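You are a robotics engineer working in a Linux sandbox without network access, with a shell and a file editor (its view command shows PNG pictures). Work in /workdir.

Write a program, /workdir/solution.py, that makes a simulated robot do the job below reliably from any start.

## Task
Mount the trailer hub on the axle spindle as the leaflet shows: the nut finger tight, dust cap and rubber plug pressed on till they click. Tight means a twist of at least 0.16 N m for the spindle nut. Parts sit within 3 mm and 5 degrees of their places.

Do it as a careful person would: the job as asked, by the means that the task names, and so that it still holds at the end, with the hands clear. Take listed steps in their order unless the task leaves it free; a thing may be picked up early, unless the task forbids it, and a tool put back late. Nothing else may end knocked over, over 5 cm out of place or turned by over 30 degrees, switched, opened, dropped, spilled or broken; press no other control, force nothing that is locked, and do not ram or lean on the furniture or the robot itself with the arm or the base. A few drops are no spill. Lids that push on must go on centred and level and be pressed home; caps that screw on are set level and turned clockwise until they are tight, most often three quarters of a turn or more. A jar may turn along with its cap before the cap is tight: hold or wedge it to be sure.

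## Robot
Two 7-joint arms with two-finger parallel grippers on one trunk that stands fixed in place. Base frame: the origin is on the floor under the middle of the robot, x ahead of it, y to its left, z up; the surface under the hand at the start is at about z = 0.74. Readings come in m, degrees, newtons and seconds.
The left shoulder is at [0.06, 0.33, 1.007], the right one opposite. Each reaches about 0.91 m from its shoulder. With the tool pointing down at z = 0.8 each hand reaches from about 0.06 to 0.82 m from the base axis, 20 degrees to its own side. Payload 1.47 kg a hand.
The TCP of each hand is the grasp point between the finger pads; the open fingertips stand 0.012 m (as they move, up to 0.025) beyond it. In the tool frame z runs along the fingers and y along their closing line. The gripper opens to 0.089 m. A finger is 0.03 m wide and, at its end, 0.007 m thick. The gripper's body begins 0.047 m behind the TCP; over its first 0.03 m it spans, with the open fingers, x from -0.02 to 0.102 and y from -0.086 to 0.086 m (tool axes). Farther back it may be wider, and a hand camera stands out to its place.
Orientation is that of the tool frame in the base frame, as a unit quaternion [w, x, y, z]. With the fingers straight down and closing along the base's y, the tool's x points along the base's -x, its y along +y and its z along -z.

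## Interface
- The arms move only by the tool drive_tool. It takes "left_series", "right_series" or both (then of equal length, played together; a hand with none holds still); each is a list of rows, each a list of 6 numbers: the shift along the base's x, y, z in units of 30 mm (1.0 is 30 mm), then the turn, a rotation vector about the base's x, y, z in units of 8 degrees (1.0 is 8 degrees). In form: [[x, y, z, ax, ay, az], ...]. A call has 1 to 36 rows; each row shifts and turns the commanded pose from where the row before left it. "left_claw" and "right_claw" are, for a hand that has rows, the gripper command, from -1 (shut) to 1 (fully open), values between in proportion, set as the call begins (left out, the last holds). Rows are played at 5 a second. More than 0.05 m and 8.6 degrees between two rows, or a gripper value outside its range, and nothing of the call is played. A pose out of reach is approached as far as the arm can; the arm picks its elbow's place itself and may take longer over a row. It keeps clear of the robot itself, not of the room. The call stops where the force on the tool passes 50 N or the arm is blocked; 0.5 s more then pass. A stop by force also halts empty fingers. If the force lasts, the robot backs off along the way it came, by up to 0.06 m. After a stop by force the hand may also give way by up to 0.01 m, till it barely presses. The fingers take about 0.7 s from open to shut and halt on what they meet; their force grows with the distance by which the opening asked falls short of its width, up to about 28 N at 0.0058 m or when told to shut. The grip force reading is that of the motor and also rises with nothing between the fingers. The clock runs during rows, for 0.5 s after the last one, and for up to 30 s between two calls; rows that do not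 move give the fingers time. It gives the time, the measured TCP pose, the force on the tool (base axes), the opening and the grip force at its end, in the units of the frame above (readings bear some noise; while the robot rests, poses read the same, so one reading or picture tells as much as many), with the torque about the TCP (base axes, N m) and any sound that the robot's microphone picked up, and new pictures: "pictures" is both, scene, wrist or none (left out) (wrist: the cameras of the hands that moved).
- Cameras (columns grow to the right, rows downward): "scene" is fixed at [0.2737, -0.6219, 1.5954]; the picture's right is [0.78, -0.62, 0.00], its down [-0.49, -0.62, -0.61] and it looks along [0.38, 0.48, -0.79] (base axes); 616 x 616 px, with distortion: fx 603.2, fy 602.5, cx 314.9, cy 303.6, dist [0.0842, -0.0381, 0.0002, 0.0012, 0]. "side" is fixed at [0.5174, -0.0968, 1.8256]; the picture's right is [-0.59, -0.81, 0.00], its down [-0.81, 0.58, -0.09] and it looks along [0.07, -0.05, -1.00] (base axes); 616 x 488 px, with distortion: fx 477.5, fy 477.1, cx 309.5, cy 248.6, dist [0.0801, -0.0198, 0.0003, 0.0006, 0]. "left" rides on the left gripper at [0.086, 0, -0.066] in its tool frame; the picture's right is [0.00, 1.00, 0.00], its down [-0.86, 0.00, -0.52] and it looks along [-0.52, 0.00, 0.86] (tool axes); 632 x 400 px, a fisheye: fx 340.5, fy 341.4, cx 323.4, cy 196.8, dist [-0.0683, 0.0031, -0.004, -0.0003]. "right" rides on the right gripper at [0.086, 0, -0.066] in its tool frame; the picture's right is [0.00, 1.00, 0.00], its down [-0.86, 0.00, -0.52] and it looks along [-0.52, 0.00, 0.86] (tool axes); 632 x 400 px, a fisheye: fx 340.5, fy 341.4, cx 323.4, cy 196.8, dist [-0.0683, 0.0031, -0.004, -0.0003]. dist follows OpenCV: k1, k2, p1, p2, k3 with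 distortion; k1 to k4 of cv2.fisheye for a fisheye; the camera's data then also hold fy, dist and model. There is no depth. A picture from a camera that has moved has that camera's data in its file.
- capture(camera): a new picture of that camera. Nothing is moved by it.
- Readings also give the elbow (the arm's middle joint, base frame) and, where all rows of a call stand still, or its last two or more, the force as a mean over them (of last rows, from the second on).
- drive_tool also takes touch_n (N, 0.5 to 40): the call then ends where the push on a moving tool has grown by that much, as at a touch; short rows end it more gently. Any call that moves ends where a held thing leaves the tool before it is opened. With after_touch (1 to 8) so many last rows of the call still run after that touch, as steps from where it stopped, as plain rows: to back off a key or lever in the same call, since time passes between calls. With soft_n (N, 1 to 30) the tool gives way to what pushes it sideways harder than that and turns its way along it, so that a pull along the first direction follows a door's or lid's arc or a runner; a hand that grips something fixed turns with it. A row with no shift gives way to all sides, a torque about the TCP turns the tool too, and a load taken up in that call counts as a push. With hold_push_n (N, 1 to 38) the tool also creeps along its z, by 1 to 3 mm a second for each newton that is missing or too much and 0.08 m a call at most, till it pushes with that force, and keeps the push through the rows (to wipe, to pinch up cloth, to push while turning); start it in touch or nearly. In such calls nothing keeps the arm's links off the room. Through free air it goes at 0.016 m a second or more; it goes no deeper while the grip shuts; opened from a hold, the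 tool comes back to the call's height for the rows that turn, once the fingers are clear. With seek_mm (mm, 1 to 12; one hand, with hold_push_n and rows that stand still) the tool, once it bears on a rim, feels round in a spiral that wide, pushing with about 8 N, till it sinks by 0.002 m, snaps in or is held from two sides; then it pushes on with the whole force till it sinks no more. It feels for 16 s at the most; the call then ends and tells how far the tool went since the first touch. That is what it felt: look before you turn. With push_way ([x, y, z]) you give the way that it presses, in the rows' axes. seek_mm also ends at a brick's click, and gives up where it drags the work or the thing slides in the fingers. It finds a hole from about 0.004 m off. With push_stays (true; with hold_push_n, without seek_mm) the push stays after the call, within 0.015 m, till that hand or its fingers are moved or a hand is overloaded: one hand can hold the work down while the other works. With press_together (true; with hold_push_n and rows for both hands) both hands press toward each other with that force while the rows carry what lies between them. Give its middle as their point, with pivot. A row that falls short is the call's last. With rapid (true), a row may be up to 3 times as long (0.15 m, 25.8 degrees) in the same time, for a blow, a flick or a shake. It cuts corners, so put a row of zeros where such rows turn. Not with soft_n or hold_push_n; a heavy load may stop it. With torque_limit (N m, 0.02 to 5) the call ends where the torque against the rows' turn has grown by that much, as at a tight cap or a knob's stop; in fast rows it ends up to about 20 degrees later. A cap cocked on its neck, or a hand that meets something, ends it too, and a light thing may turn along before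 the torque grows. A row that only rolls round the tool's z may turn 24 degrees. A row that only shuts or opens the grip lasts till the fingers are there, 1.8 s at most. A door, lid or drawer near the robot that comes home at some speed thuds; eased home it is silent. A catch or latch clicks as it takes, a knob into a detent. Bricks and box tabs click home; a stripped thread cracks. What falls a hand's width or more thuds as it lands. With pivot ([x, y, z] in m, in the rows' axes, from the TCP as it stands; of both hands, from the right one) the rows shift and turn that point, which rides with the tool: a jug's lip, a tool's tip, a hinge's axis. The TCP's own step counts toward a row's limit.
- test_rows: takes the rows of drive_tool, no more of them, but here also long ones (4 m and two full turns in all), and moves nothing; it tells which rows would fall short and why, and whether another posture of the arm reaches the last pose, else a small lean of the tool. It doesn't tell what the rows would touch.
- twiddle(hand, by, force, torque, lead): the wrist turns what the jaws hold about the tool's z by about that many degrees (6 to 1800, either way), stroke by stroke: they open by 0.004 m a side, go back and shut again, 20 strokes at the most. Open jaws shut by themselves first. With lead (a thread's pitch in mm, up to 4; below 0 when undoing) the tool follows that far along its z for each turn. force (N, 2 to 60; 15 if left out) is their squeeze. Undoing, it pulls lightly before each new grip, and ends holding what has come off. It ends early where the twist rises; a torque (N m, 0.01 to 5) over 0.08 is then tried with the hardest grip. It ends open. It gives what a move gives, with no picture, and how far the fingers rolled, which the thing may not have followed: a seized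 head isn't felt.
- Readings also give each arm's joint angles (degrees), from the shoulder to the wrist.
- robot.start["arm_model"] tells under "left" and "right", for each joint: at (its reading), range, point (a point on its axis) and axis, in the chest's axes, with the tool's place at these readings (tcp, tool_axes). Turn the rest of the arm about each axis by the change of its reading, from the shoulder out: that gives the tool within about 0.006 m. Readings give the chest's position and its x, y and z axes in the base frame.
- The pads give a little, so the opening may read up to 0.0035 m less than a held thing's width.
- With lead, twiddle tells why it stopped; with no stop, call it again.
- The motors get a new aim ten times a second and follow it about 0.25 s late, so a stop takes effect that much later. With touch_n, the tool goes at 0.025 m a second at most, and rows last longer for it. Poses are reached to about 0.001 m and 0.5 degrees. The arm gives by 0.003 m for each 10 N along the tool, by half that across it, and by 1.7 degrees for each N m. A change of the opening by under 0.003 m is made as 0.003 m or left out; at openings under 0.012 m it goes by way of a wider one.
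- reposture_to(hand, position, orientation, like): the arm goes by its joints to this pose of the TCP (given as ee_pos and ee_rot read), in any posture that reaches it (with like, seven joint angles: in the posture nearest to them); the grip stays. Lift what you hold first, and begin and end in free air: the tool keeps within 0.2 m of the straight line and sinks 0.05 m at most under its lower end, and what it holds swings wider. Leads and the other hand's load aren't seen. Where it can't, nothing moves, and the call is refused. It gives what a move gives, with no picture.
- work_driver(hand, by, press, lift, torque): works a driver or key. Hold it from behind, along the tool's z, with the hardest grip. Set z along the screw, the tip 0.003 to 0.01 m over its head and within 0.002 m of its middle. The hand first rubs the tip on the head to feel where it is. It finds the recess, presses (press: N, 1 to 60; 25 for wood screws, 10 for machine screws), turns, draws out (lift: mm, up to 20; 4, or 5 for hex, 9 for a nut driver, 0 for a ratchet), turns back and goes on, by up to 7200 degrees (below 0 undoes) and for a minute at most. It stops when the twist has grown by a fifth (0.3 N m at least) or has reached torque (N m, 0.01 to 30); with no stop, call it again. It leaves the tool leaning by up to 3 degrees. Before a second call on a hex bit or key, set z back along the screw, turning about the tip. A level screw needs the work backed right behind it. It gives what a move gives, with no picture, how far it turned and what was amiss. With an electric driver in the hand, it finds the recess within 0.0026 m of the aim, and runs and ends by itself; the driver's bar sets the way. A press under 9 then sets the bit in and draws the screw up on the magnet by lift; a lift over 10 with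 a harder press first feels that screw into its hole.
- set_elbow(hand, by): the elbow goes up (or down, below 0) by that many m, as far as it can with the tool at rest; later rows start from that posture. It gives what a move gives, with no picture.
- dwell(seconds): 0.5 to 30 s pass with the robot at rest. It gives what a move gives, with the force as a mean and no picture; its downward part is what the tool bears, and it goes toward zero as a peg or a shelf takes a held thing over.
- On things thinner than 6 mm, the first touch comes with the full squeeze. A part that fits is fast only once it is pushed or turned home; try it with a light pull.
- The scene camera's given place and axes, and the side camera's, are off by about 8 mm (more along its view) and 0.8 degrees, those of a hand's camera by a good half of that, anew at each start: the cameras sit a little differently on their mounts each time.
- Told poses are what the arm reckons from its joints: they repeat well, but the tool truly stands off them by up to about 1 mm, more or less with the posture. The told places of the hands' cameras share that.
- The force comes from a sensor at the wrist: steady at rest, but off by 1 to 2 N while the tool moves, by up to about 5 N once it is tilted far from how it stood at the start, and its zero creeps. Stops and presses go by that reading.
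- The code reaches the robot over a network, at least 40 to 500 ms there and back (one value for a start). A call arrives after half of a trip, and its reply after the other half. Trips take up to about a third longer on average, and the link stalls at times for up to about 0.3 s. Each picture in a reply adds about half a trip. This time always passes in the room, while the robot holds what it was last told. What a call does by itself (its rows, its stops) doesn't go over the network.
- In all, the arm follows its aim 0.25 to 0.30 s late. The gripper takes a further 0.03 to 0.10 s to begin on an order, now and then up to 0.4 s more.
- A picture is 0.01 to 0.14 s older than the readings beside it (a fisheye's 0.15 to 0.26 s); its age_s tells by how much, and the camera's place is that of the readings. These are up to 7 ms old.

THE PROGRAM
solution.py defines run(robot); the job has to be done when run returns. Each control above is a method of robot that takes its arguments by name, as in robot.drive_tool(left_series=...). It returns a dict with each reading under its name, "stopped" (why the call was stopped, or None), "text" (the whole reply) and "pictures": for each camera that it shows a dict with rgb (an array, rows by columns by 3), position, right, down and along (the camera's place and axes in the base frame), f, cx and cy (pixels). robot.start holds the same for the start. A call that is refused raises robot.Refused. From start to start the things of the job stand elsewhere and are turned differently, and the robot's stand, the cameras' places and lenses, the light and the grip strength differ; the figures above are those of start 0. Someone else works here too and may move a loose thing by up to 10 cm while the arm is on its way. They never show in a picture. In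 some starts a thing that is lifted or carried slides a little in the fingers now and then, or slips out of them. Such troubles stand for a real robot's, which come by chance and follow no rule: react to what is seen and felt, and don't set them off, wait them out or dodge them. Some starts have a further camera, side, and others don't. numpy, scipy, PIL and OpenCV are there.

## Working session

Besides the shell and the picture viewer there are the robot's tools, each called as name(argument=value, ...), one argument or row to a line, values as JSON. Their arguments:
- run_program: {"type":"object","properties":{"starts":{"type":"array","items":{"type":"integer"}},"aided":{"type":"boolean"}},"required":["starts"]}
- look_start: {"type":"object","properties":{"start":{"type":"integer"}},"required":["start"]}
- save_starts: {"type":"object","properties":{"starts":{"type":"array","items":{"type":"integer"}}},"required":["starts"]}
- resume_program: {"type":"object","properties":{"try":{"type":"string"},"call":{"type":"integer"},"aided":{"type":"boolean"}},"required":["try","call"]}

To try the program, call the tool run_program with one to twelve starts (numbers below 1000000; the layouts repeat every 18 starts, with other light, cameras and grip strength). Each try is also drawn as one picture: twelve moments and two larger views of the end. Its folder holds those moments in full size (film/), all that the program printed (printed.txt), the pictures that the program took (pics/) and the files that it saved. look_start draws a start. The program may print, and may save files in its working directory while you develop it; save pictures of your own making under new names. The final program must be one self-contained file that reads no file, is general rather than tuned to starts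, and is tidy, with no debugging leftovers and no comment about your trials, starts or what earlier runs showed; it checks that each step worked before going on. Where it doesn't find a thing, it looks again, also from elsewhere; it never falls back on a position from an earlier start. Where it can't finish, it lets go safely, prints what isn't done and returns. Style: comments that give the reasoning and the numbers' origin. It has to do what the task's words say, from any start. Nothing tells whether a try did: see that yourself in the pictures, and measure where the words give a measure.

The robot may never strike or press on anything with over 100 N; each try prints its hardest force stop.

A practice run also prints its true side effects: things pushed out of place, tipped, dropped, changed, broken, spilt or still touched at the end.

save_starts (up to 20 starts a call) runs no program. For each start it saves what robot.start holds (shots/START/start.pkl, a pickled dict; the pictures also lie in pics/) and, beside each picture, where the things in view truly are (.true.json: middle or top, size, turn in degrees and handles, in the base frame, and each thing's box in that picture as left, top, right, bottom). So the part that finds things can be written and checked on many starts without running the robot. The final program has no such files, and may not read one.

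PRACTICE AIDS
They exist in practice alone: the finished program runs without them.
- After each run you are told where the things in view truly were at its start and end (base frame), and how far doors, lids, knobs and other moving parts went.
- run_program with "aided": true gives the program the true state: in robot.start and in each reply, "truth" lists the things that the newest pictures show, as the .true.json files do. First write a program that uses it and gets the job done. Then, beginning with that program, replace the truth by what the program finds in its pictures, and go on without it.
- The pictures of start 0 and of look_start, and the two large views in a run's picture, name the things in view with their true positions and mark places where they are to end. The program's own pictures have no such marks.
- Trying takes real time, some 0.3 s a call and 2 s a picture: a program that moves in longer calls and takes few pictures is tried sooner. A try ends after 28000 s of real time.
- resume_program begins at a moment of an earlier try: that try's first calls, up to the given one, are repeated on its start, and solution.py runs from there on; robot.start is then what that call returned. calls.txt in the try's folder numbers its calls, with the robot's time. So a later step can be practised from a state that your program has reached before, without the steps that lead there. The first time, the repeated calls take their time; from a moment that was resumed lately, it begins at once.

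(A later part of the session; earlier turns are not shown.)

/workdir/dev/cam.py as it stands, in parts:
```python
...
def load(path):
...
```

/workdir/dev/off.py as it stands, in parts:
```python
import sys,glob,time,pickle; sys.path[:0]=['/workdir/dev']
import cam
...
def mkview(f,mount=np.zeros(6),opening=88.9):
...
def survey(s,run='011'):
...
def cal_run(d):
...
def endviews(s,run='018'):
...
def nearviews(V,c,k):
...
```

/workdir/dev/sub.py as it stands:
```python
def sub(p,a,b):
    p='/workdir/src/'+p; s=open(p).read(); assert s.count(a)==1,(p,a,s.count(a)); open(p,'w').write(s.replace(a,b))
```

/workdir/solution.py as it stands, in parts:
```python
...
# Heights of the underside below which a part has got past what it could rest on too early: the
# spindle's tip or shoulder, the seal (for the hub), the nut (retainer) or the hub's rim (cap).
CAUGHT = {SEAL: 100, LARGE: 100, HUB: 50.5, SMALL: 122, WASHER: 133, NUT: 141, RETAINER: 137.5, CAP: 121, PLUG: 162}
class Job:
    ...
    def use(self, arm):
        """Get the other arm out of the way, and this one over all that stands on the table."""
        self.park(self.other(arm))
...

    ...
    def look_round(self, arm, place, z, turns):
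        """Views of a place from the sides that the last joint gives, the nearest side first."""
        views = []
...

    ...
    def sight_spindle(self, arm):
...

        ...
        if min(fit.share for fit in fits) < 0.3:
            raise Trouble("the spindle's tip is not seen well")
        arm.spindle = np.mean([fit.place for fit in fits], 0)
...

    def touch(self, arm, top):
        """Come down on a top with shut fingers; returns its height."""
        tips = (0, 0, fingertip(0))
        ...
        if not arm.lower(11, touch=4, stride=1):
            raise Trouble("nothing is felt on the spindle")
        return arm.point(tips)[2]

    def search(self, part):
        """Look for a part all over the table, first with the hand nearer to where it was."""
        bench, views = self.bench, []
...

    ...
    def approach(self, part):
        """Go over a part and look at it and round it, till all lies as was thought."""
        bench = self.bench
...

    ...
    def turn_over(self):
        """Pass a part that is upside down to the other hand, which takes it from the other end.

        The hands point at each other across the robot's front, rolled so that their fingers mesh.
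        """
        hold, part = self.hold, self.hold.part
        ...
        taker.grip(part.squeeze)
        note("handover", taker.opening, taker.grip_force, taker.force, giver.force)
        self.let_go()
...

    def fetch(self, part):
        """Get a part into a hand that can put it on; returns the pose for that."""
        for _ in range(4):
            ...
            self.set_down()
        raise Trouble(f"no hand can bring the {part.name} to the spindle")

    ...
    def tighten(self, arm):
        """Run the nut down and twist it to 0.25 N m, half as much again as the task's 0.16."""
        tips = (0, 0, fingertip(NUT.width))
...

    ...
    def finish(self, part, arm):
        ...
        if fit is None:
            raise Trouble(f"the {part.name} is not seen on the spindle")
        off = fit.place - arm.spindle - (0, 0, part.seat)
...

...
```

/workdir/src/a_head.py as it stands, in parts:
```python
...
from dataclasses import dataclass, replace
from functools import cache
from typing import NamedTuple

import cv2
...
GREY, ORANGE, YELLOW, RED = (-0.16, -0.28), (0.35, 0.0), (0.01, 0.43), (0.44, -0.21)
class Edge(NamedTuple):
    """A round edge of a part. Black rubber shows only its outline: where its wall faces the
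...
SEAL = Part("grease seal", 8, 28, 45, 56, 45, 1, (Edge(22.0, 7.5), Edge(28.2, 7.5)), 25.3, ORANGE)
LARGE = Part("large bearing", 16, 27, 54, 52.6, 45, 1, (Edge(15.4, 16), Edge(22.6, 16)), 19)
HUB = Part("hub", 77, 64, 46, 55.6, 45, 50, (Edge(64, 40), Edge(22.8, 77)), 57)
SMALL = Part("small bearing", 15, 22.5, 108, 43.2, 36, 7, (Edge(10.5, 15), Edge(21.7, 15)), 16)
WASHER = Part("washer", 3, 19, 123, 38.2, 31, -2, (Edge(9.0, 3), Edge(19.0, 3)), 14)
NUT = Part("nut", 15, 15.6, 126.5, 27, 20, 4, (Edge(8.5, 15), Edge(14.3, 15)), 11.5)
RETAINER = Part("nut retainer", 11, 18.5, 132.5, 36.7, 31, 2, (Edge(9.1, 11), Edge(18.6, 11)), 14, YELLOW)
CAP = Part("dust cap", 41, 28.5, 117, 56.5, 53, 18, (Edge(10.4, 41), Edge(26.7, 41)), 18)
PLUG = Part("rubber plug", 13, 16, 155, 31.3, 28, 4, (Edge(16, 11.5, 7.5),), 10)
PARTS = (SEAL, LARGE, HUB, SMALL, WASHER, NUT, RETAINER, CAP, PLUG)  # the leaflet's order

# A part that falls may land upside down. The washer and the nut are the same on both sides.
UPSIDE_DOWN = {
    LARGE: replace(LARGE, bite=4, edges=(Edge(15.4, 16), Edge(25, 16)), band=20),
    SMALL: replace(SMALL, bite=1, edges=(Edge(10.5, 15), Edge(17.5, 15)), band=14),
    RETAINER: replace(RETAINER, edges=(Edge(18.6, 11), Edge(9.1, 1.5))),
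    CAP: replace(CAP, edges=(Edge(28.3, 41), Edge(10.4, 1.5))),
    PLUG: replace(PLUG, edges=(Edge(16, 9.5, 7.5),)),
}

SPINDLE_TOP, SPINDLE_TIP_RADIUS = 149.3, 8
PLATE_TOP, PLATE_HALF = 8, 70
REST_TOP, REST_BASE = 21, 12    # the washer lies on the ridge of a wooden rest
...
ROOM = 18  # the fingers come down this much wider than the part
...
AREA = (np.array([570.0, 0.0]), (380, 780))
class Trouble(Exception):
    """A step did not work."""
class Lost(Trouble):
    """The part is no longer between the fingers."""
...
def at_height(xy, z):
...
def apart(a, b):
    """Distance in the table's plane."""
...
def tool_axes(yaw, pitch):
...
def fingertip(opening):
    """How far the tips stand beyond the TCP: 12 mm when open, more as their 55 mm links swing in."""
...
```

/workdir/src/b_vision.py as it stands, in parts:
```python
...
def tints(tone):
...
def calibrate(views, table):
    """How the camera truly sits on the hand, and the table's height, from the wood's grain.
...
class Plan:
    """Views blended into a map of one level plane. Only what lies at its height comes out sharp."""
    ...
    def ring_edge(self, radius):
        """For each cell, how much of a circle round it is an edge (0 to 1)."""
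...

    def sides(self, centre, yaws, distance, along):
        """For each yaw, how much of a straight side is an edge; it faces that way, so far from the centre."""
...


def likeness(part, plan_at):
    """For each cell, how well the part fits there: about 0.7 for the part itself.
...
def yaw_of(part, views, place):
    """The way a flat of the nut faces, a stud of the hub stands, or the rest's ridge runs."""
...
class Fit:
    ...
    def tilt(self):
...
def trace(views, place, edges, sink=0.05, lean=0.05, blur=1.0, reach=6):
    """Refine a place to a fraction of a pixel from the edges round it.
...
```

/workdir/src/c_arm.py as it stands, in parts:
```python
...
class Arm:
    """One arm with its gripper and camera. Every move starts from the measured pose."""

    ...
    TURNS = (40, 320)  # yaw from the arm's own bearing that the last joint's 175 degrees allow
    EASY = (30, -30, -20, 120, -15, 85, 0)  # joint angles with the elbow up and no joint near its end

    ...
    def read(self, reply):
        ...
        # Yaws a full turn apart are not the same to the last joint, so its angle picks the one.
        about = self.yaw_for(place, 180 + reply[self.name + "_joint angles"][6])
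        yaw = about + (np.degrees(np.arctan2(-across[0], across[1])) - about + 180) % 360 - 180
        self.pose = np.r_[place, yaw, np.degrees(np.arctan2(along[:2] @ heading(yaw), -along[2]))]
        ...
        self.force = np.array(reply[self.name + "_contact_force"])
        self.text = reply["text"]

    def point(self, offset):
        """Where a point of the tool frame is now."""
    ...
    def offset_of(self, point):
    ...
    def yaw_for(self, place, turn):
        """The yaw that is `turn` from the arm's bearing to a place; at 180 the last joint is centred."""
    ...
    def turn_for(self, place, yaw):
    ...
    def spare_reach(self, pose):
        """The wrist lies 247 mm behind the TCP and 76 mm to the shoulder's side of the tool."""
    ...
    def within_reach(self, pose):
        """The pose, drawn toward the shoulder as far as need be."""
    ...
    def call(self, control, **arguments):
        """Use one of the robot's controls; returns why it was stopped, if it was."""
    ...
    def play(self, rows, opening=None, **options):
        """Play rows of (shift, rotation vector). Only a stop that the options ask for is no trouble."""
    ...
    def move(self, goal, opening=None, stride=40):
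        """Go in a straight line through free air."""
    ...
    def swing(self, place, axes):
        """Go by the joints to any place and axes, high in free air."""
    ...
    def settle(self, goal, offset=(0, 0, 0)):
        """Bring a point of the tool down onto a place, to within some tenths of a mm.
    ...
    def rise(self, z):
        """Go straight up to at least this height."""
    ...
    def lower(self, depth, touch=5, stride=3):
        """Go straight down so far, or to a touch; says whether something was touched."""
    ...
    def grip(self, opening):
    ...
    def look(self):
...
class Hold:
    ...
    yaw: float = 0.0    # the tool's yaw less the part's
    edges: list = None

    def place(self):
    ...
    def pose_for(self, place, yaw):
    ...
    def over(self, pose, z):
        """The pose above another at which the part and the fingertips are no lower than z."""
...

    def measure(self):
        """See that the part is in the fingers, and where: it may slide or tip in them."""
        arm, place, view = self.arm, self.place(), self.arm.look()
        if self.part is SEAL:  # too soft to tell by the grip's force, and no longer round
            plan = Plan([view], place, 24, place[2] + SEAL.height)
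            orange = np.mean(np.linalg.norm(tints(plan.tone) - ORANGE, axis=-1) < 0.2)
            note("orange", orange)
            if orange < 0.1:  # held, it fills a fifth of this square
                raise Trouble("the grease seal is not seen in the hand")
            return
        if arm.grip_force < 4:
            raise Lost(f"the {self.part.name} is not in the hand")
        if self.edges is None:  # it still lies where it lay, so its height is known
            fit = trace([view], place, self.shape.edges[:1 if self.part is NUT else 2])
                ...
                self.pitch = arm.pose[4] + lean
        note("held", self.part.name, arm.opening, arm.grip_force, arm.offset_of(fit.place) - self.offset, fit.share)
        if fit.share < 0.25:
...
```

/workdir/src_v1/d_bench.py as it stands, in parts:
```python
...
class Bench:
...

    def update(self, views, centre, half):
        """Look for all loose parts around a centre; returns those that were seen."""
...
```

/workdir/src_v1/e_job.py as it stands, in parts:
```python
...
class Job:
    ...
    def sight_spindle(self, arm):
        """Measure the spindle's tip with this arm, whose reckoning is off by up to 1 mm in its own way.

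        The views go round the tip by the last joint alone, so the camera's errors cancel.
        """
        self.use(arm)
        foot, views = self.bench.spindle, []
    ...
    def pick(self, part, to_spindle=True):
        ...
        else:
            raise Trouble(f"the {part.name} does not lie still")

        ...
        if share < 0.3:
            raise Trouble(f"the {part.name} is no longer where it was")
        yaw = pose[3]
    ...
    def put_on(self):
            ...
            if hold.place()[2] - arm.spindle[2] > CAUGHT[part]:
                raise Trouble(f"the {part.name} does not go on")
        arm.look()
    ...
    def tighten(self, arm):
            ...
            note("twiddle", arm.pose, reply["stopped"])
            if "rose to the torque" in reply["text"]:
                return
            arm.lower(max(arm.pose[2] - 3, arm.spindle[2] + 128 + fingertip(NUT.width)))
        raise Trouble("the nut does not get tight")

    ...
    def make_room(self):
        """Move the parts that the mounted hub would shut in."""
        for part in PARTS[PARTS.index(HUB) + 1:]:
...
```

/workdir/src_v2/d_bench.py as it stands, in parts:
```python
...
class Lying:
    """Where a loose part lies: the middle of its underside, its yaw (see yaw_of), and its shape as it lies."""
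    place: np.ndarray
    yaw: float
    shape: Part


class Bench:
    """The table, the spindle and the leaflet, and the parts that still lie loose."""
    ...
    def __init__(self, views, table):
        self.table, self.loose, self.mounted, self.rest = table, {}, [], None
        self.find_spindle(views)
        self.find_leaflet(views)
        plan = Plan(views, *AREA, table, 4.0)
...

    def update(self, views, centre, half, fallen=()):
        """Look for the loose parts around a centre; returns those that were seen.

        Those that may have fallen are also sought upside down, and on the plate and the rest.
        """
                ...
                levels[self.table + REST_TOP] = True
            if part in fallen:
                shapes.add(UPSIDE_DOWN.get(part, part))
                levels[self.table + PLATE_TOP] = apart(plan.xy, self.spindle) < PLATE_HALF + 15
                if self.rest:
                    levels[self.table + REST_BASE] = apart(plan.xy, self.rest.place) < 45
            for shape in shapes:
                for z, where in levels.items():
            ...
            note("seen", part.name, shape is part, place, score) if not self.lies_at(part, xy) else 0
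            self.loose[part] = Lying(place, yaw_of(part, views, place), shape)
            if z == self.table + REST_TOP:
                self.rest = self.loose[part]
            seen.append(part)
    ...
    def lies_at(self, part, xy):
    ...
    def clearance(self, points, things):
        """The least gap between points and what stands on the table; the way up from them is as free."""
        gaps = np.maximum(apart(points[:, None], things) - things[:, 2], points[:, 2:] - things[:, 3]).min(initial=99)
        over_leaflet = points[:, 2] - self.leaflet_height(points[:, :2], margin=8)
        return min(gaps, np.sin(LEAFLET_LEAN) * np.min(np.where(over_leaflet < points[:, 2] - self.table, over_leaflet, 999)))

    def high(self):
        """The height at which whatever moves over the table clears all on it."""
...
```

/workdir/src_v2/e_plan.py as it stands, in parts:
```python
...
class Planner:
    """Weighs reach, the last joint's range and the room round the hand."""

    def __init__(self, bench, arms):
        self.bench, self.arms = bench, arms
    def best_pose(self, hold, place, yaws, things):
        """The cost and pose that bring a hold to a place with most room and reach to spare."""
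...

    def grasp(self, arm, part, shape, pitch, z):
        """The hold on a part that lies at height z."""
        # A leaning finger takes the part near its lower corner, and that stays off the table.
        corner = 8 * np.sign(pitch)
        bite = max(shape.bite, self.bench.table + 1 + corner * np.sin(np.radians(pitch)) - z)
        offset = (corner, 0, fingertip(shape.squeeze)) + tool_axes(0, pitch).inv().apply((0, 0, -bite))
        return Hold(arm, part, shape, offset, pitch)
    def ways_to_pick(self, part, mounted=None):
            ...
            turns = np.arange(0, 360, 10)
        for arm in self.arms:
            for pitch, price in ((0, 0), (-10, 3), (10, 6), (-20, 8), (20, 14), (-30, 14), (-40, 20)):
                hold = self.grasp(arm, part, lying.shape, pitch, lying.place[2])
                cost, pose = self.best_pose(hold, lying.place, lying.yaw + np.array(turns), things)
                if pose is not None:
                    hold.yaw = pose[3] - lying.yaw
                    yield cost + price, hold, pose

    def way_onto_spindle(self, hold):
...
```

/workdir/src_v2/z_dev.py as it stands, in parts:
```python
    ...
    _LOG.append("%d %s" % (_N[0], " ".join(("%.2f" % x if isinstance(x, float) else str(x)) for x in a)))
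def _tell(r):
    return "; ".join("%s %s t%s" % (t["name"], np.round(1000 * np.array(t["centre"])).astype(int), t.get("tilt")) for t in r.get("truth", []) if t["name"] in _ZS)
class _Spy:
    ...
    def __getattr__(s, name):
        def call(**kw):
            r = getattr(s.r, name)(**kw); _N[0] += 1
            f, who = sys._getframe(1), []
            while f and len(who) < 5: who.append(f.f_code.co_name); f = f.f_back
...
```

View /workdir/v/a.png

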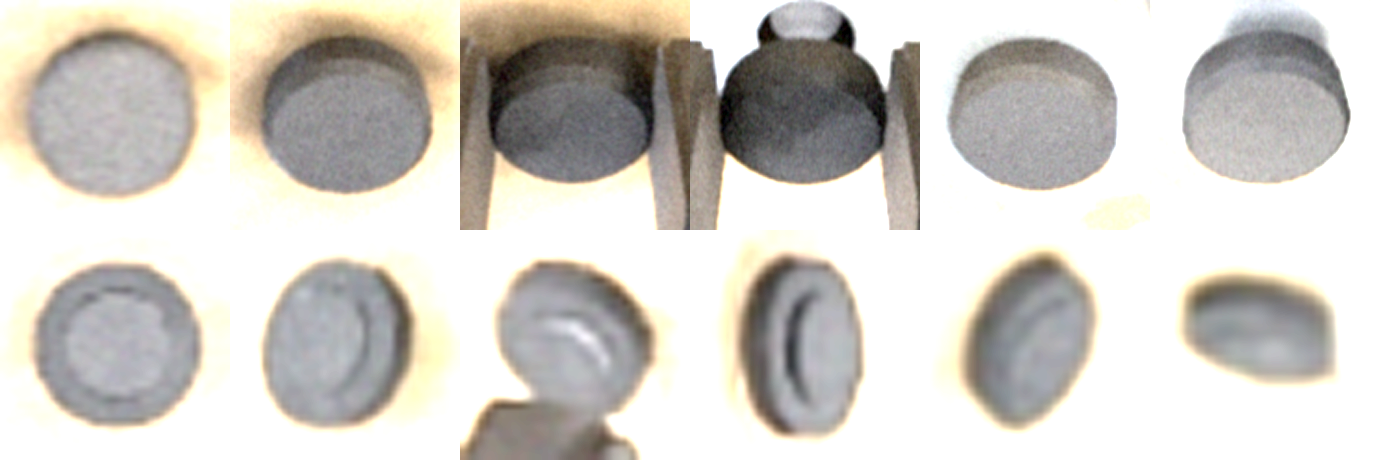

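```bash
cd /workdir; grep -n "Edge(" src/a_head.py | cut -c1-150; cat > /tmp/e.py <<'E'
import sys; sys.path[:0]=['/workdir/dev']
from sub import sub
sub('a_head.py','(Edge(16, 13, 9),), 10)','(Edge(16, 11.5, 7.5),), 10)')
sub('a_head.py','edges=(Edge(16, 9, 9),))','edges=(Edge(16, 9.5, 7.5),))')
E
python3 /tmp/e.py
cat > /tmp/a.py <<'E'
note=lambda *a:0
exec(open('/workdir/dev/off.py').read())
import re
for run in ('019_start127','019_start134'):
    calls,P,M,V=cal_run('runs/'+run); log=open(f'runs/{run}/log.txt').read(); SP={}
    for h,a,b in re.findall(r'spindle (\w+) \[.*?\] \[(.*?)\] \[(.*?)\]',log):
        SP[h]=np.array(a.split(),float); M[h]=M[h]+np.r_[np.array(b.split(),float),0,0,0]
    ins=[c for c in calls if c[1]=='capture' and 'inspect' in c[2]]
    for k in range(0,len(ins),2):
        h=ins[k][3]['camera']; vs=[mkview(P[c[0]],M[h]) for c in ins[k:k+2]]; out=[]
        for part in PARTS[k//2:k//2+2]:
            edges=part.edges[1:] if part is NUT else part.edges
            fits=[trace(vs,SP[h]+(0,0,part.seat+dz),edges,sink=2,lean=3,blur=0.3,reach=4) for dz in (0,4,8,12)]
            f=max(fits,key=lambda f:f.share)
            lk=likeness(part,lambda z:Plan(vs,SP[h],72,f.place[2]+z)); p=Plan(vs,SP[h],72,0)
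            out.append(f'{part.name[:8]:8} {f.place-SP[h]-(0,0,part.seat)} t{f.tilt():.1f} s{f.share:.2f} lk{lk[apart(p.xy,f.place)<1.5].max():.2f}')
        print(' | absent: '.join(out))
    print([ {k:v for k,v in c[4].items() if k in('heard','sound')} for c in calls if 'snap' in c[4].get('text','')])
def stem(vs,c): 
    p=Plan(vs,c,16,c[2]+13,0.5); return p.ring_edge(10.2)[apart(p.xy,c)<1.5].max()
for s,L in pickle.load(open('/tmp/loose.pkl','rb')): print(s,round(stem(nearviews(survey(s),L['rubber plug'],4),L['rubber plug']),2),end='; ')
c=np.array((679,103,740.)); print('flipped',stem(nearviews(endviews(128),c,4),c))
E
python3 /tmp/a.py
```

```text
21:class Edge(NamedTuple):
44:SEAL = Part("grease seal", 8, 28, 45, 56, 45, 1, (Edge(22.0, 7.5), Edge(28.2, 7.5)), 25.3, ORANGE)
45:LARGE = Part("large bearing", 16, 27, 54, 52.6, 45, 1, (Edge(15.4, 16), Edge(22.6, 16)), 19)
46:HUB = Part("hub", 77, 64, 46, 55.6, 45, 50, (Edge(64, 40), Edge(22.8, 77)), 57)
47:SMALL = Part("small bearing", 15, 22.5, 108, 43.2, 36, 7, (Edge(10.5, 15), Edge(21.7, 15)), 16)
48:WASHER = Part("washer", 3, 19, 123, 38.2, 31, -2, (Edge(9.0, 3), Edge(19.0, 3)), 14)
49:NUT = Part("nut", 15, 15.6, 126.5, 27, 20, 4, (Edge(8.5, 15), Edge(14.3, 15)), 11.5)
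50:RETAINER = Part("nut retainer", 11, 18.5, 132.5, 36.7, 31, 2, (Edge(9.1, 11), Edge(18.6, 11)), 14, YELLOW)
51:CAP = Part("dust cap", 41, 28.5, 117, 56.5, 53, 18, (Edge(10.4, 41), Edge(26.7, 41)), 18)
52:PLUG = Part("rubber plug", 13, 16, 155, 31.3, 28, 4, (Edge(16, 13, 9),), 10)
57:    LARGE: replace(LARGE, bite=4, edges=(Edge(15.4, 16), Edge(25, 16)), band=20),
58:    SMALL: replace(SMALL, bite=1, edges=(Edge(10.5, 15), Edge(17.5, 15)), band=14),
59:    RETAINER: replace(RETAINER, edges=(Edge(18.6, 11), Edge(9.1, 1.5))),
60:    CAP: replace(CAP, edges=(Edge(28.3, 41), Edge(10.4, 1.5))),
61:    PLUG: replace(PLUG, edges=(Edge(16, 9, 9),)),
right [-3.59 -3.    2.74  0.51  0.09 -0.1 ] 740.4746887471596
left [ 1.15  2.02  6.19  0.48  0.27 -0.29] 740.1599207019498
grease s [-0.09  0.08 -0.27] t0.4 s0.66 lk0.48 | absent: large be [-0.18 -0.43  3.14] t0.5 s0.34 lk-0.34
large be [ 0.52 -0.55  0.1 ] t1.1 s0.65 lk0.38 | absent: hub      [ 1.21  3.22 11.81] t0.6 s0.38 lk-0.88
hub      [-0.15  0.13 -0.06] t0.1 s0.84 lk0.56 | absent: small be [-0.22  0.11  0.54] t3.1 s0.53 lk-0.11
small be [-0.43 -0.    0.29] t0.8 s0.73 lk0.42 | absent: washer   [-2.71  3.44  7.48] t2.9 s0.38 lk0.15
washer   [ 0.19 -0.43  1.29] t1.6 s0.49 lk0.34 | absent: nut      [ 2.71 -1.43  3.69] t2.8 s0.41 lk-0.02
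nut      [ 0.67 -0.59  0.  ] t1.6 s0.55 lk0.28 | absent: nut reta [ 0.06 -0.33  5.73] t0.3 s0.61 lk-1.29
nut reta [-0.64  0.04 -1.23] t0.1 s0.70 lk0.33 | absent: dust cap [ 1.78 -2.5   7.91] t1.4 s0.37 lk-0.59
dust cap [-1.02 -0.08 -0.32] t0.5 s0.77 lk0.70 | absent: rubber p [-1.01  0.02 -0.09] t0.4 s0.40 lk0.05
rubber p [-3.29  1.4   0.99] t5.3 s1.00 lk0.69
[{'heard': 'snap'}]
right [ -2.69  -0.65 -12.83  -0.21  -0.12  -0.49] 739.3609119134644
left [ 1.51 -2.79 -3.9   0.01  0.53 -0.07] 739.9838273355616
grease s [0.05 0.07 1.02] t0.8 s0.70 lk0.49 | absent: large be [-0.07 -1.41  1.84] t2.7 s0.40 lk-0.31
large be [0.09 0.35 0.93] t0.5 s0.59 lk0.25 | absent: hub      [-2.89  0.74 -0.29] t0.2 s0.40 lk-0.82
hub      [0.86 0.51 1.04] t0.2 s0.82 lk0.63 | absent: small be [-1.31  0.34 -1.05] t4.3 s0.60 lk0.09
small be [ 0.38 -0.34  1.19] t1.5 s0.78 lk0.48 | absent: washer   [ 1.77 -1.21  1.1 ] t4.3 s0.50 lk0.11
[]
108 0.09; 109 0.05; 110 0.07; 111 0.06; 112 0.02; 113 0.05; 114 0.05; 115 0.04; flipped 0.3972319
```

```bash
cd /workdir; cat > /tmp/e.py <<'E'
import sys; sys.path[:0]=['/workdir/dev']
from sub import sub
# ---- head
sub('a_head.py','The washer and the nut are the same on both sides.','The seal, the washer and the nut are the same on both sides.')
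sub('a_head.py','SPINDLE_TOP, SPINDLE_TIP_RADIUS = 149.3, 8','PLUG_STEM = Edge(10.2, 13)  # black on black, so too faint to trace\n\nSPINDLE_TOP, SPINDLE_TIP_RADIUS = 149.3, 8')
# ---- vision
sub('b_vision.py','''    def sides(self,''','''    def near(self, values, xy):
        return values[apart(self.xy, xy) < 1.5].max()

    def sides(self,''')
# ---- arm
sub('c_arm.py','''    EASY = (30, -30, -20, 120, -15, 85, 0)  # joint angles with the elbow up and no joint near its end''',
'''    EASY = (15, -20, -10, 120, -5, 80, 0)  # joint angles with the elbow up and no joint near its end''')
sub('c_arm.py','''        about = self.yaw_for(place, 180 + reply[self.name + "_joint angles"][6])
''','''        self.joints = reply[self.name + "_joint angles"]
        about = self.yaw_for(place, 180 + self.joints[6])
''')
sub('c_arm.py','''        self.text = reply["text"]
''','''        self.heard = reply.get("heard") or ""
''')
sub('c_arm.py','''    def measure(self):
        """See that the part is in the fingers, and where: it may slide or tip in them."""
        arm, place, view = self.arm, self.place(), self.arm.look()
        if self.part is SEAL:  # too soft to tell by the grip's force, and no longer round
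            plan = Plan([view], place, 24, place[2] + SEAL.height)
            orange = np.mean(np.linalg.norm(tints(plan.tone) - ORANGE, axis=-1) < 0.2)
            note("orange", orange)
            if orange < 0.1:  # held, it fills a fifth of this square
                raise Trouble("the grease seal is not seen in the hand")
            return
        if arm.grip_force < 4:
            raise Lost(f"the {self.part.name} is not in the hand")
        if self.edges is None:''','''    def check(self):
        """Make sure that the part is between the fingers."""
        if self.part is SEAL:  # too soft to tell by the grip's force
            plan = Plan([self.arm.look()], self.place(), 24, self.place()[2] + SEAL.height)
            orange = np.mean(np.linalg.norm(tints(plan.tone) - ORANGE, axis=-1) < 0.2)
            note("orange", orange)
            if orange < 0.1:  # held, it fills a fifth of this square
                raise Trouble("the grease seal is not seen in the hand")
        elif self.arm.grip_force < 4:
            raise Lost(f"the {self.part.name} is not in the hand")

    def measure(self):
        """See where the part is in the fingers: it may slide or tip in them."""
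        self.check()
        if self.part is SEAL:  # squeezed, it is no longer round; its bore is wide enough to do without
            return
        arm, place, view = self.arm, self.place(), self.arm.look()
        if self.edges is None:''')
sub('c_arm.py','''        note("held", self.part.name, arm.opening, arm.grip_force, arm.offset_of(fit.place) - self.offset, fit.share)''',
'''        note("held", self.part.name, arm.opening, arm.grip_force, arm.offset_of(fit.place) - self.offset, fit.share, "err", _err(self.part, fit.place, arm))''')
# ---- bench
sub('d_bench.py','''    """Where a loose part lies: the middle of its underside, its yaw (see yaw_of), and its shape as it lies."""
    place: np.ndarray
    yaw: float
    shape: Part
''','''    """How a loose part lies."""
    place: np.ndarray     # the middle of its underside
    yaw: float            # see yaw_of
    shape: Part           # the part itself, or upside down
    certain: bool = True  # a part that has fallen needs a close look to tell its side and tilt
    flat: bool = True
''')
sub('d_bench.py','''        self.table, self.loose, self.mounted, self.rest = table, {}, [], None
''','''        self.table, self.loose, self.mounted, self.rest = table, {}, [], None
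        self.suspects = set()  # parts that may have fallen
''')
sub('d_bench.py','def update(self, views, centre, half, fallen=()):','def update(self, views, centre, half):')
sub('d_bench.py','are also sought upside down, and on the plate and the rest.','are also sought upside down, and on or against the plate and the rest.')
sub('d_bench.py','''            if part in fallen:
                shapes.add(UPSIDE_DOWN.get(part, part))
                levels[self.table + PLATE_TOP] = apart(plan.xy, self.spindle) < PLATE_HALF + 15
                if self.rest:
                    levels[self.table + REST_BASE] = apart(plan.xy, self.rest.place) < 45
''','''            if part in self.suspects:
                shapes.add(UPSIDE_DOWN.get(part, part))
                raised = apart(plan.xy, self.spindle) < 1.42 * PLATE_HALF + part.radius
                if self.rest:
                    raised |= apart(plan.xy, self.rest.place) < 53 + part.radius
                levels = {self.table + z: raised for z in range(4, REST_TOP, 4)} | levels
''')
sub('d_bench.py','''            self.loose[part] = Lying(place, yaw_of(part, views, place), shape)
            if z == self.table + REST_TOP:
''','''            if self.lies_at(part, xy):
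                self.loose[part] = replace(self.loose[part], place=at_height(xy, self.loose[part].place[2]))
            else:
                self.loose[part] = Lying(place, 0, shape, certain=part not in self.suspects)
            self.loose[part].yaw = yaw_of(part, views, self.loose[part].place)
            if self.loose[part].place[2] == self.table + REST_TOP:
''')
sub('d_bench.py','''        """The least gap between points and what stands on the table; the way up from them is as free."""
        gaps = np.maximum(apart(points[:, None], things) - things[:, 2], points[:, 2:] - things[:, 3]).min(initial=99)
''','''        """The least gap between points and what stands on the table; the way up from them is as free.

        Heights are better known than outlines, so a gap above a thing counts 2.5 mm more.
        """
        gaps = np.maximum(apart(points[:, None], things) - things[:, 2], points[:, 2:] - things[:, 3] + 2.5).min(initial=99)
''')
# ---- plan
sub('e_plan.py','''    def grasp(self, arm, part, shape, pitch, z):
        """The hold on a part that lies at height z."""
        # A leaning finger takes the part near its lower corner, and that stays off the table.
        corner = 8 * np.sign(pitch)
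        bite = max(shape.bite, self.bench.table + 1 + corner * np.sin(np.radians(pitch)) - z)
''','''    def grasp(self, arm, part, shape, pitch=0, floor=-np.inf):
        """The hold on a part whose fingertips stay 1 mm above a floor, counted from the part's underside."""
        corner = 8 * np.sign(pitch)  # a leaning finger takes the part near its lower corner
        bite = max(shape.bite, floor + 1 + corner * np.sin(np.radians(pitch)))
''')
sub('e_plan.py','''        for arm in self.arms:
            for pitch, price in ((0, 0), (-10, 3), (10, 6), (-20, 8), (20, 14), (-30, 14), (-40, 20)):
                hold = self.grasp(arm, part, lying.shape, pitch, lying.place[2])
                cost, pose = self.best_pose(hold, lying.place, lying.yaw + np.array(turns), things)
                if pose is not None:
                    hold.yaw = pose[3] - lying.yaw
                    yield cost + price, hold, pose
''','''        # A part that has fallen by the plate or the rest may have to be taken higher up, over their tops.
        floors = [self.bench.table + z - lying.place[2] for z in (0, PLATE_TOP, REST_BASE)]
        floors = floors[:1] + [floor for floor in floors[1:] if lying.shape.bite - 1 < floor < lying.shape.height - 3]
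        for arm, (step, floor), (pitch, price) in product(self.arms, enumerate(floors), self.PITCHES):
            hold = self.grasp(arm, part, lying.shape, pitch, floor)
            cost, pose = self.best_pose(hold, lying.place, lying.yaw + np.array(turns), things)
            if pose is not None and (step == 0 or pitch == 0):
                hold.yaw = pose[3] - lying.yaw
                yield cost + price + 25 * step, hold, pose
''')
sub('e_plan.py','''    def __init__(self, bench, arms):''','''    PITCHES = ((0, 0), (-10, 3), (10, 6), (-20, 8), (20, 14), (-30, 14), (-40, 20))  # each with its cost

    def __init__(self, bench, arms):''')
sub('a_head.py','from functools import cache\n','from functools import cache\nfrom itertools import product\n')
E
python3 /tmp/e.py
cat > src/f_job.py <<'E'
# ---------------------------------------------------------------- the job

# Views that cover one arm's half of the table: x, y (to its own side), z, turn, pitch. At pitch -25
# the camera looks about straight down; the others give the calibration its different angles.
SURVEY = ((420, 200, 1000, 45, 0), (500, 250, 980, 100, 0), (360, 480, 980, 150, -25), (620, 480, 980, 165, -25),
          (620, 120, 980, 190, -25), (380, 140, 980, 190, -25), (550, 280, 960, 185, 12), (500, 350, 980, 270, 0))
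SECOND_LOOK = (30, -70, -15, 20, 0)  # every other sweep is shifted so, to see behind things
PARK = (340, 440, 1040, 180, 0)

# Heights of the underside below which a part has got past what it could rest on too early: the
# spindle's tip or shoulder, the seal (for the hub), the nut (retainer) or the hub's rim (cap).
CAUGHT = {SEAL: 100, LARGE: 100, HUB: 50.5, SMALL: 122, WASHER: 133, NUT: 141, RETAINER: 137.5, CAP: 121, PLUG: 162}


class Job:
    def __init__(self, robot):
        self.arms = [Arm(robot, "right"), Arm(robot, "left")]
        self.bench = self.planner = self.hold = None
        self.play = {}  # how far each mounted part sits off the spindle's axis

    # ---- keeping the arms out of trouble

    def other(self, arm):
        return self.arms[1 - self.arms.index(arm)]

    def station(self, arm, x, y, z, turn, pitch):
        place = np.array([x, arm.side * y, z], float)
        return np.r_[place, arm.yaw_for(place, turn), pitch]

    def lift_clear(self, arm):
        if self.bench:
            arm.rise(self.bench.high() + 25)

    def ease(self, arm, limit):
        """The upper arm's twist drifts as the arm moves. Undo it before the first joint runs out of range."""
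        if self.bench and abs(arm.joints[2]) > limit:
            note("ease", arm.name, arm.joints)
            arm.rise(self.bench.high() + 90)  # the swing may sink by 50 mm
            arm.swing(arm.pose[:3], arm.axes)
            note("eased", arm.joints)

    def park(self, arm):
        goal = self.station(arm, *PARK)
        if np.abs(goal - arm.pose).max() > 5:
            self.lift_clear(arm)
            arm.move(goal)

    def use(self, arm):
        """Get the other arm out of the way, and this one over all that stands on the table."""
        self.park(self.other(arm))
        self.lift_clear(arm)
        self.ease(arm, 40)

    # ---- getting to know the bench

    def sweep(self, arm, attempt):
        self.use(arm)
        views = []
        for station in np.array(SURVEY) + attempt % 2 * np.array(SECOND_LOOK):
            arm.move(arm.within_reach(self.station(arm, *station)), Arm.FULL_OPENING)
            views.append(arm.look())
        return views

    def look_round(self, arm, place, z, turns):
        """Views of a place from the sides that the last joint gives, the nearest side first."""
        views = []
        for turn in turns[::1 if arm.turn_for(arm.pose, arm.pose[3]) < 180 else -1]:
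            arm.move(arm.within_reach(np.r_[place[:2], z, arm.yaw_for(place, turn), 0]), Arm.FULL_OPENING)
            views.append(arm.look())
        return views

    def survey(self, attempt):
        views, heights = [], []
        for arm in self.arms:
            own = self.sweep(arm, attempt)
            arm.mount, height = calibrate(own, 740.0)  # the table's height as the task gives it
            views += own
            heights.append(height)
        self.bench = Bench(views, np.mean(heights))
        self.planner = Planner(self.bench, self.arms)
        for arm in self.arms[::-1]:
            if arm.spare_reach(np.r_[self.bench.spindle + (0, 0, SPINDLE_TOP + 30), 0, 0]) > -35:
                self.sight_spindle(arm)

    def sight_spindle(self, arm):
        """Measure the spindle's tip with this arm, whose reckoning is off by up to 1 mm in its own way.

        The views go round the tip by the last joint alone, so the camera's error cancels in their
        mean. What each is off from the mean is that error, just where a held part will be.
        """
        self.use(arm)
        arm.spindle = self.bench.spindle.copy()
        if self.planner.above(arm) is not None:
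            arm.spindle[2] = self.touch(arm, arm.spindle + (0, 0, SPINDLE_TOP)) - SPINDLE_TOP
            self.lift_clear(arm)
        views = self.look_round(arm, arm.spindle, arm.spindle[2] + SPINDLE_TOP + 30, (45, 135, 225, 315))
        fits = [trace([view], arm.spindle, [Edge(SPINDLE_TIP_RADIUS, SPINDLE_TOP)]) for view in views]
        if min(fit.share for fit in fits) < 0.3:
            raise Trouble("the spindle's tip is not seen well")
        arm.spindle = np.mean([fit.place for fit in fits], 0)
        errors = [view.told_axes @ (arm.spindle - fit.place) for view, fit in zip(views, fits)]
        note("spindle", arm.name, self.bench.spindle, arm.spindle, np.mean(errors, 0), np.std(errors, 0), min(fit.share for fit in fits))
        arm.mount = arm.mount + np.r_[np.mean(errors, 0), 0, 0, 0]
        note("mount", arm.name, list(arm.mount.round(3)))

    def touch(self, arm, top):
        """Come down on a top with shut fingers; returns its height."""
        tips = (0, 0, fingertip(0))
        arm.move(self.planner.above(arm), opening=0)
        arm.settle(top + (0, 0, 6), tips)
        if not arm.lower(11, touch=4, stride=1):
            raise Trouble("nothing is felt on the spindle")
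        return arm.point(tips)[2]

    def search(self, part, attempt):
        """Look for a part all over the table, first with the hand nearer to where it was."""
        bench, views = self.bench, []
        for arm in sorted(self.arms, key=lambda arm: abs(arm.pose[1])):
            views += self.sweep(arm, attempt)
            if part in bench.update(views, *AREA):
                return True
        bench.suspects.add(part)  # a falling part may have knocked it over
        return part in bench.update(views, *AREA)

    def examine(self, part, arm):
        """See from three sides which way up a part has landed, and whether it lies flat."""
        bench, lying = self.bench, self.bench.loose[part]
        views = self.look_round(arm, lying.place, bench.high() + 25, (70, 180, 290))
        shapes = [part, UPSIDE_DOWN.get(part, part)]
        fits = [trace(views, lying.place, shape.edges[:1 if part is NUT else 2], sink=4, lean=12, blur=0.3) for shape in shapes]
        side = int(fits[1].share > fits[0].share)
        if part is PLUG:
            plan = Plan(views, lying.place, 24, fits[1].place[2] + PLUG_STEM.height, 0.5)
            stem = plan.near(plan.ring_edge(PLUG_STEM.radius), fits[1].place + PLUG_STEM.height * fits[1].axis)
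            note("stem", stem)
            side = int(stem > 0.2)  # about 0.4 with the stem up, and under 0.1 without
        fit = fits[side]
        note("examined", part.name, side, [(f.place, round(f.tilt(), 1), round(f.share, 2)) for f in fits])
        lying.shape, lying.certain = shapes[side], True
        if lying is not bench.rest:
            lying.flat = fit.tilt() < 4 and fit.place[2] < bench.table + 2.5
            lying.place = at_height(fit.place, bench.table if lying.flat else fit.place[2])

    # ---- handling

    def approach(self, part):
        """Go over a part and look at it and round it, till all lies as was thought."""
        bench = self.bench
        for _ in range(5):
            if not bench.loose[part].certain:
                arm = min(self.arms, key=lambda arm: apart(arm.shoulder, bench.loose[part].place))
                self.use(arm)
                self.examine(part, arm)
            hold, pose = self.planner.choose(part)
            note("choose", part.name, hold.arm.name, pose)
            arm, before = hold.arm, dict(bench.loose)
            self.use(arm)
            arm.move(hold.over(pose, bench.high()), hold.shape.width + ROOM)
            view = arm.look()
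            if part not in bench.update([view], before[part].place, 150):
                del bench.loose[part]
                raise Trouble(f"the {part.name} is no longer where it was")
            if all(bench.lies_at(other, lying.place) for other, lying in before.items()):
                return hold, pose[3], view
        raise Trouble(f"the {part.name} does not lie still")

    def pick(self, part):
        hold, yaw, view = self.approach(part)
        arm, shape, lying = hold.arm, hold.shape, self.bench.loose[part]
        hover = np.array([0, 0, shape.height - shape.bite + 18])
        arm.move(hold.pose_for(lying.place + hover, yaw))
        views = [view, arm.look()]
        fit = trace(views, lying.place, shape.edges[:1 if part is NUT else 2], sink=1, lean=0.05 if lying.flat else 12)
        note("traced", lying.place, fit.place, fit.share, "err", _err(part, fit.place, arm))
        if fit.share < 0.3:
            raise Trouble(f"the {part.name} is no longer where it was")
        place = at_height(fit.place, lying.place[2])
        if part in (NUT, HUB):
            step = 60 if part is NUT else 90
            yaw += (yaw_of(part, views, place) + hold.yaw - yaw + step / 2) % step - step / 2
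            arm.move(hold.pose_for(place + hover, yaw))
        self.take(hold, place, lying.flat)
        del self.bench.loose[part]

    def take(self, hold, place, flat=True):
        """Come down round a part from just above it, and grip it."""
        arm, shape = hold.arm, hold.shape
        self.bench.suspects.add(hold.part)
        arm.settle(place + (0, 0, shape.height - shape.bite + 6), hold.offset)
        # The washer is too thin to be taken off the bare table unless the fingertips are on it.
        thin = hold.part is WASHER and place[2] == self.bench.table
        try:
            if arm.lower(hold.place()[2] - place[2] + 7 * thin):
                if hold.place()[2] > place[2] + 2.5:
                    raise Trouble(f"the fingers met something on their way down to the {hold.part.name}")
                arm.play([[0, 0, 0.7, 0, 0, 0]])  # the tips swing lower as they shut
            arm.grip(shape.squeeze)
            hold.offset, hold.flat = arm.offset_of(place) * (1, 0, 1), flat  # the fingers centre it
            hold.measure() if flat else hold.check()
        except Trouble:
            arm.grip(shape.width + ROOM)
            raise
        self.hold = hold

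    def carry(self, goal):
        self.ease(self.hold.arm, 70)
        for pose in self.planner.way_over_table(self.hold, goal):
            self.hold.arm.move(pose, stride=25)

    def let_go(self):
        hold, self.hold = self.hold, None
        hold.arm.grip(hold.shape.width + 12)

    def set_down(self):
        hold, bench = self.hold, self.bench
        pose = self.planner.way_to_free_spot(hold)
        note("spot", pose)
        self.carry(pose)
        hold.arm.move(hold.over(pose, bench.table + 25), stride=25)
        hold.arm.lower(25 + 10)  # on to the touch: the hub's weight stretches the arm by 5 mm
        place = at_height(hold.place(), bench.table)
        bench.loose[hold.part] = Lying(place, hold.arm.pose[3] - hold.yaw, hold.shape, certain=hold.flat)
        self.let_go()

    def turn_over(self):
        """Pass a part that is upside down to the other hand, which takes it from the other end.

        The hands point at each other across the robot's front, rolled so that their fingers mesh.
        """
        hold, part = self.hold, self.hold.part
        giver, taker = hold.arm, self.other(hold.arm)
        taken = self.planner.grasp(taker, part, UPSIDE_DOWN[part] if hold.shape is part else part)
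        meeting = np.array([450, 0, self.bench.high() + 100])
        self.park(giver)
        hold.measure()
        taker.grip(part.width + 24)
        for arm, offset, roll in ((giver, hold.offset, 45), (taker, taken.offset + (0, 0, 50 - part.height), -45)):
            axes = Rotation.from_euler("zxy", [arm.side * 90, arm.side * 90, roll], degrees=True)
            arm.swing(meeting - axes.apply(offset), axes)
            note("swung", arm.name, arm.pose, arm.joints)
        for share in (0.8, 1):
            gap = hold.place() - taker.point(taken.offset - (0, 0, part.height))
            taker.play([np.r_[gap * (1, share, 1) / 5, 0, 0, 0]] * 5)
        taker.grip(part.squeeze)
        note("handover", taker.opening, taker.grip_force, taker.force, giver.force)
        taken.check()
        self.let_go()
        self.hold = taken
        giver.play([[0, giver.side * 20, 0, 0, 0, 0]] * 4)
        for arm in (giver, taker):
            pose = self.station(arm, *PARK)
            arm.swing(pose[:3], tool_axes(*pose[3:]))

    def fetch(self, part):
        """Get a part into a hand that can put it on; returns the pose for that."""
        for _ in range(5):
            self.pick(part)
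            hold = self.hold
            pose = self.planner.way_onto_spindle(hold)[1]
            if pose is not None and hold.flat:
                return pose
            if hold.shape is not part and hold.flat and abs(hold.pitch) < 5:
                self.turn_over()
            self.set_down()
        raise Trouble(f"no hand can bring the {part.name} to the spindle")

    def make_room(self):
        """Move the parts that the mounted hub would shut in."""
        for part in PARTS[PARTS.index(HUB) + 1:]:
            if part in self.bench.loose and min([way[0] for way in self.planner.ways_to_pick(part, PARTS[:3])] + [99]) > 12:
                self.pick(part)
                self.set_down()

    # ---- mounting

    def foot(self, part, arm):
        """The axis for a part. The cap goes on the hub and the plug in the cap, wherever their play has left these."""
        return arm.spindle + self.play.get({CAP: HUB, PLUG: CAP}.get(part), 0)

    def put_on(self, pose):
        hold, bench = self.hold, self.bench
        arm, part, foot = hold.arm, hold.part, self.foot(hold.part, hold.arm)
        hold.measure()
        if abs(hold.pitch - arm.pose[4]) > 2:
            arm.move(hold.over(hold.pose_for(foot, pose[3]), bench.high()))
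        arm.settle(at_height(foot, bench.high() - 11), hold.offset)
        note("settled", hold.place() - foot)
        for attempt in range(3):
            if attempt == 2 and part is not PLUG:  # rubber would drag the cap along
                arm.play(np.zeros((10, 6)), hold_push_n=6, seek_mm=4, push_way=[0, 0, -1])
                arm.play([[0, 0, 4, 0, 0, 0]])  # takes the push off: the arm gives 0.7 mm a newton
            # The palm, 47 mm behind the TCP, would meet the spindle's tip before the seal and the
            # large bearing are home, so these slide down the last 3 cm by themselves.
            arm.lower(min(hold.place()[2] - foot[2] - part.seat + 8, arm.pose[2] + 44 - foot[2] - SPINDLE_TOP))
            note("lowered", hold.place() - foot, arm.force)
            if hold.place()[2] - foot[2] > CAUGHT[part]:
                hold.measure()  # it may have slid down in the fingers
            if hold.place()[2] - foot[2] < CAUGHT[part]:
                self.let_go()
                return self.tighten(arm) if part is NUT else None
        raise Trouble(f"the {part.name} does not go on")

    def tighten(self, arm):
        """Run the nut down and twist it to 0.25 N m, half as much again as the task's 0.16."""
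        tips = (0, 0, fingertip(NUT.width))
        for _ in range(6):
            # Two turns of 1.5 mm a call; the fingertips follow the nut but stay off the washer.
            stop = arm.call("twiddle", hand=arm.name, by=720, force=20, torque=0.25, lead=1.5)
            note("twiddle", arm.point(tips) - arm.spindle, stop)
            if "rose to the torque" in (stop or ""):
                return
            arm.lower(min(arm.point(tips)[2] - arm.spindle[2] - NUT.seat - 6, 3))
        raise Trouble("the nut does not get tight")

    def press(self, part, arm, place):
        """Press the cap or the plug on in steps of 3.4 N, till it has clicked and has borne 25 N; says if it clicked."""
        self.touch(arm, place + (0, 0, part.height))
        before, rows, clicked = arm.force.copy(), [], "snap" in arm.heard
        while len(rows) < 24 and not (clicked and (arm.force - before)[2] > 25):
            # The tool gives sideways by 0.15 mm a newton, which is taken back lest it drag the part.
            rows += [[*(0.15 * (arm.force - before)[:2]), -1.5, 0, 0, 0]] * 2
            arm.play(rows[-2:])
            clicked |= "snap" in arm.heard
            note("press", arm.pose[:3] - arm.spindle, arm.force - before) if "snap" in arm.heard else 0
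        arm.play(-np.array(rows[::-1]))  # the arm's aim has gone far below the tool: back the way it came
        return clicked

    def inspect(self, part, arm):
        """Where the part is on the spindle, seen from two sides."""
        self.use(arm)
        views = self.look_round(arm, arm.spindle, self.bench.high() + 25, (90, 270))
        edges = part.edges[part is NUT:]  # the spindle fills the nut's bore
        fit = max((trace(views, arm.spindle + (0, 0, part.seat + dz), edges, sink=2, lean=3, blur=0.3, reach=4)
                   for dz in (0, 4, 8, 12)), key=lambda fit: fit.share)
        plan_at = cache(lambda height: Plan(views, fit.place, part.radius + 8, fit.place[2] + height))
        score = plan_at(0).near(likeness(part, plan_at), fit.place)
        note("inspect", part.name, fit.place - self.foot(part, arm) - (0, 0, part.seat), fit.tilt(), fit.share, score, "err", _err(part, fit.place, arm))
        if score < 0.17:  # from 0.25 up where the part is there; what lies under it scores 0.15 at most
            raise Trouble(f"the {part.name} is not seen on the spindle")
        return fit

    def sits(self, part, arm, fit):
        """Whether a part is within the task's 3 mm and 5 degrees. The plug's stem must be in its hole."""
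        off = fit.place - self.foot(part, arm) - (0, 0, part.seat)
        return abs(off[2]) < 3 and fit.tilt() < 4 and np.hypot(*off[:2]) < (1.4 if part is PLUG else 3)

    def reseat(self, part, arm, fit):
        """Take a part that sits amiss on the spindle, and put it on afresh."""
        if part in (SEAL, LARGE, HUB):
            raise Trouble(f"the {part.name} is stuck on the spindle")
        hold = self.planner.grasp(arm, part, part)
        # Fingers that shut along the way it leans bring it level.
        across = np.degrees(np.arctan2(fit.axis[1], fit.axis[0])) + 90
        yaw = arm.yaw_for(arm.spindle, 90 + (arm.turn_for(arm.spindle, across) - 90) % 180)
        pose = hold.pose_for(fit.place, yaw)
        arm.move(hold.over(pose, self.bench.high()), part.width + ROOM)
        self.take(hold, fit.place)
        if part is NUT:  # it may have caught the thread, so it is not pulled at
            self.let_go()
            return self.tighten(arm)
        arm.move(hold.over(pose, self.bench.high()), stride=25)
        self.put_on(pose)

    def finish(self, part):
        """Check that a part sits in its place, and press it on if it is one that clicks."""
        arms = [arm for arm in self.arms if self.planner.above(arm) is not None]
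        arm = min(arms, key=lambda arm: apart(arm.pose, arm.spindle))
        fast = part not in (CAP, PLUG)
        for _ in range(6):
            fit = self.inspect(part, arm)
            if self.sits(part, arm, fit):
                if fast:
                    self.play[part] = (fit.place - arm.spindle) * (1, 1, 0)
                    return self.bench.mounted.append(part)
                fast = self.press(part, arm, fit.place)
                if fast:
                    continue
                fit = self.inspect(part, arm)
            if fast and part in (CAP, PLUG):
                break
            self.reseat(part, arm, fit)
        raise Trouble(f"the {part.name} does not sit in its place")

    def mount(self, part, attempt):
        """Mount a part from wherever it is: in a hand, on the table, or on the spindle already."""
        if self.hold:
            self.set_down()
        if part is HUB:
            self.make_room()
        if part in self.bench.loose or self.search(part, attempt):
            pose = self.fetch(part)
            self.carry(pose)
            self.put_on(pose)
        self.finish(part)

    def persist(self, step, attempts):
        """Try a step till it works; it is told how many attempts have failed."""
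        for attempt in range(attempts):
            try:
                return step(attempt)
            except Trouble as trouble:
                note("TROUBLE", trouble)
                if isinstance(trouble, Lost) and self.hold:
                    self.let_go()
                if attempt == attempts - 1:
                    raise

    def withdraw(self, attempt):
        """Leave nothing in the hands, and take them away from the work."""
        if self.hold and attempt < 2:
            self.set_down()
        elif self.hold:  # no way to a free spot: lower it where it is
            self.hold.arm.lower(self.hold.place()[2] - self.bench.table + 10, stride=10)
            self.let_go()
        for arm in self.arms:
            self.park(arm)


def run(robot):
    job = Job(robot)
    try:
        job.persist(job.survey, 3)
        for part in PARTS:
            job.persist(partial(job.mount, part), 7)
        print("All parts are mounted.")
    except Trouble as trouble:
        left = PARTS[len(job.bench.mounted):] if job.bench else PARTS
        print(f"Not done, as {trouble}. Still to be mounted:", ", ".join(part.name for part in left))
    try:
        job.persist(job.withdraw, 4)
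    except Trouble as trouble:
        print("The hands are not clear:", trouble)
E
cat > /tmp/e.py <<'E'
import sys; sys.path[:0]=['/workdir/dev']
from sub import sub
sub('a_head.py','from functools import cache\n','from functools import cache, partial\n')
sub('c_arm.py','''    edges: list = None
''','''    flat: bool = True   # whether it lay flat when it was gripped
    edges: list = None  # as they looked then
''')
sub('z_dev.py','def _tell(r):','''_TR = {}
def _err(part, place, arm):
    t = _TR.get(list(_ZS)[[0,1,2,3,4,5,6,7,8][[p.name for p in PARTS].index(part.name)]])
    if t is None: return "-"
    return "%s t%s" % (arm.axes.inv().apply(place + (0, 0, part.height / 2) - 1000 * np.array(t["centre"])).round(1), t.get("tilt"))
def _tell(r):''')
sub('z_dev.py','''            f, who = sys''','''            if name == "capture": _TR.clear(); _TR.update({t["name"]: t for t in r.get("truth", [])})
            f, who = sys''')
E
python3 /tmp/e.py; dev/build.sh
```

```text
1340 solution.py
```

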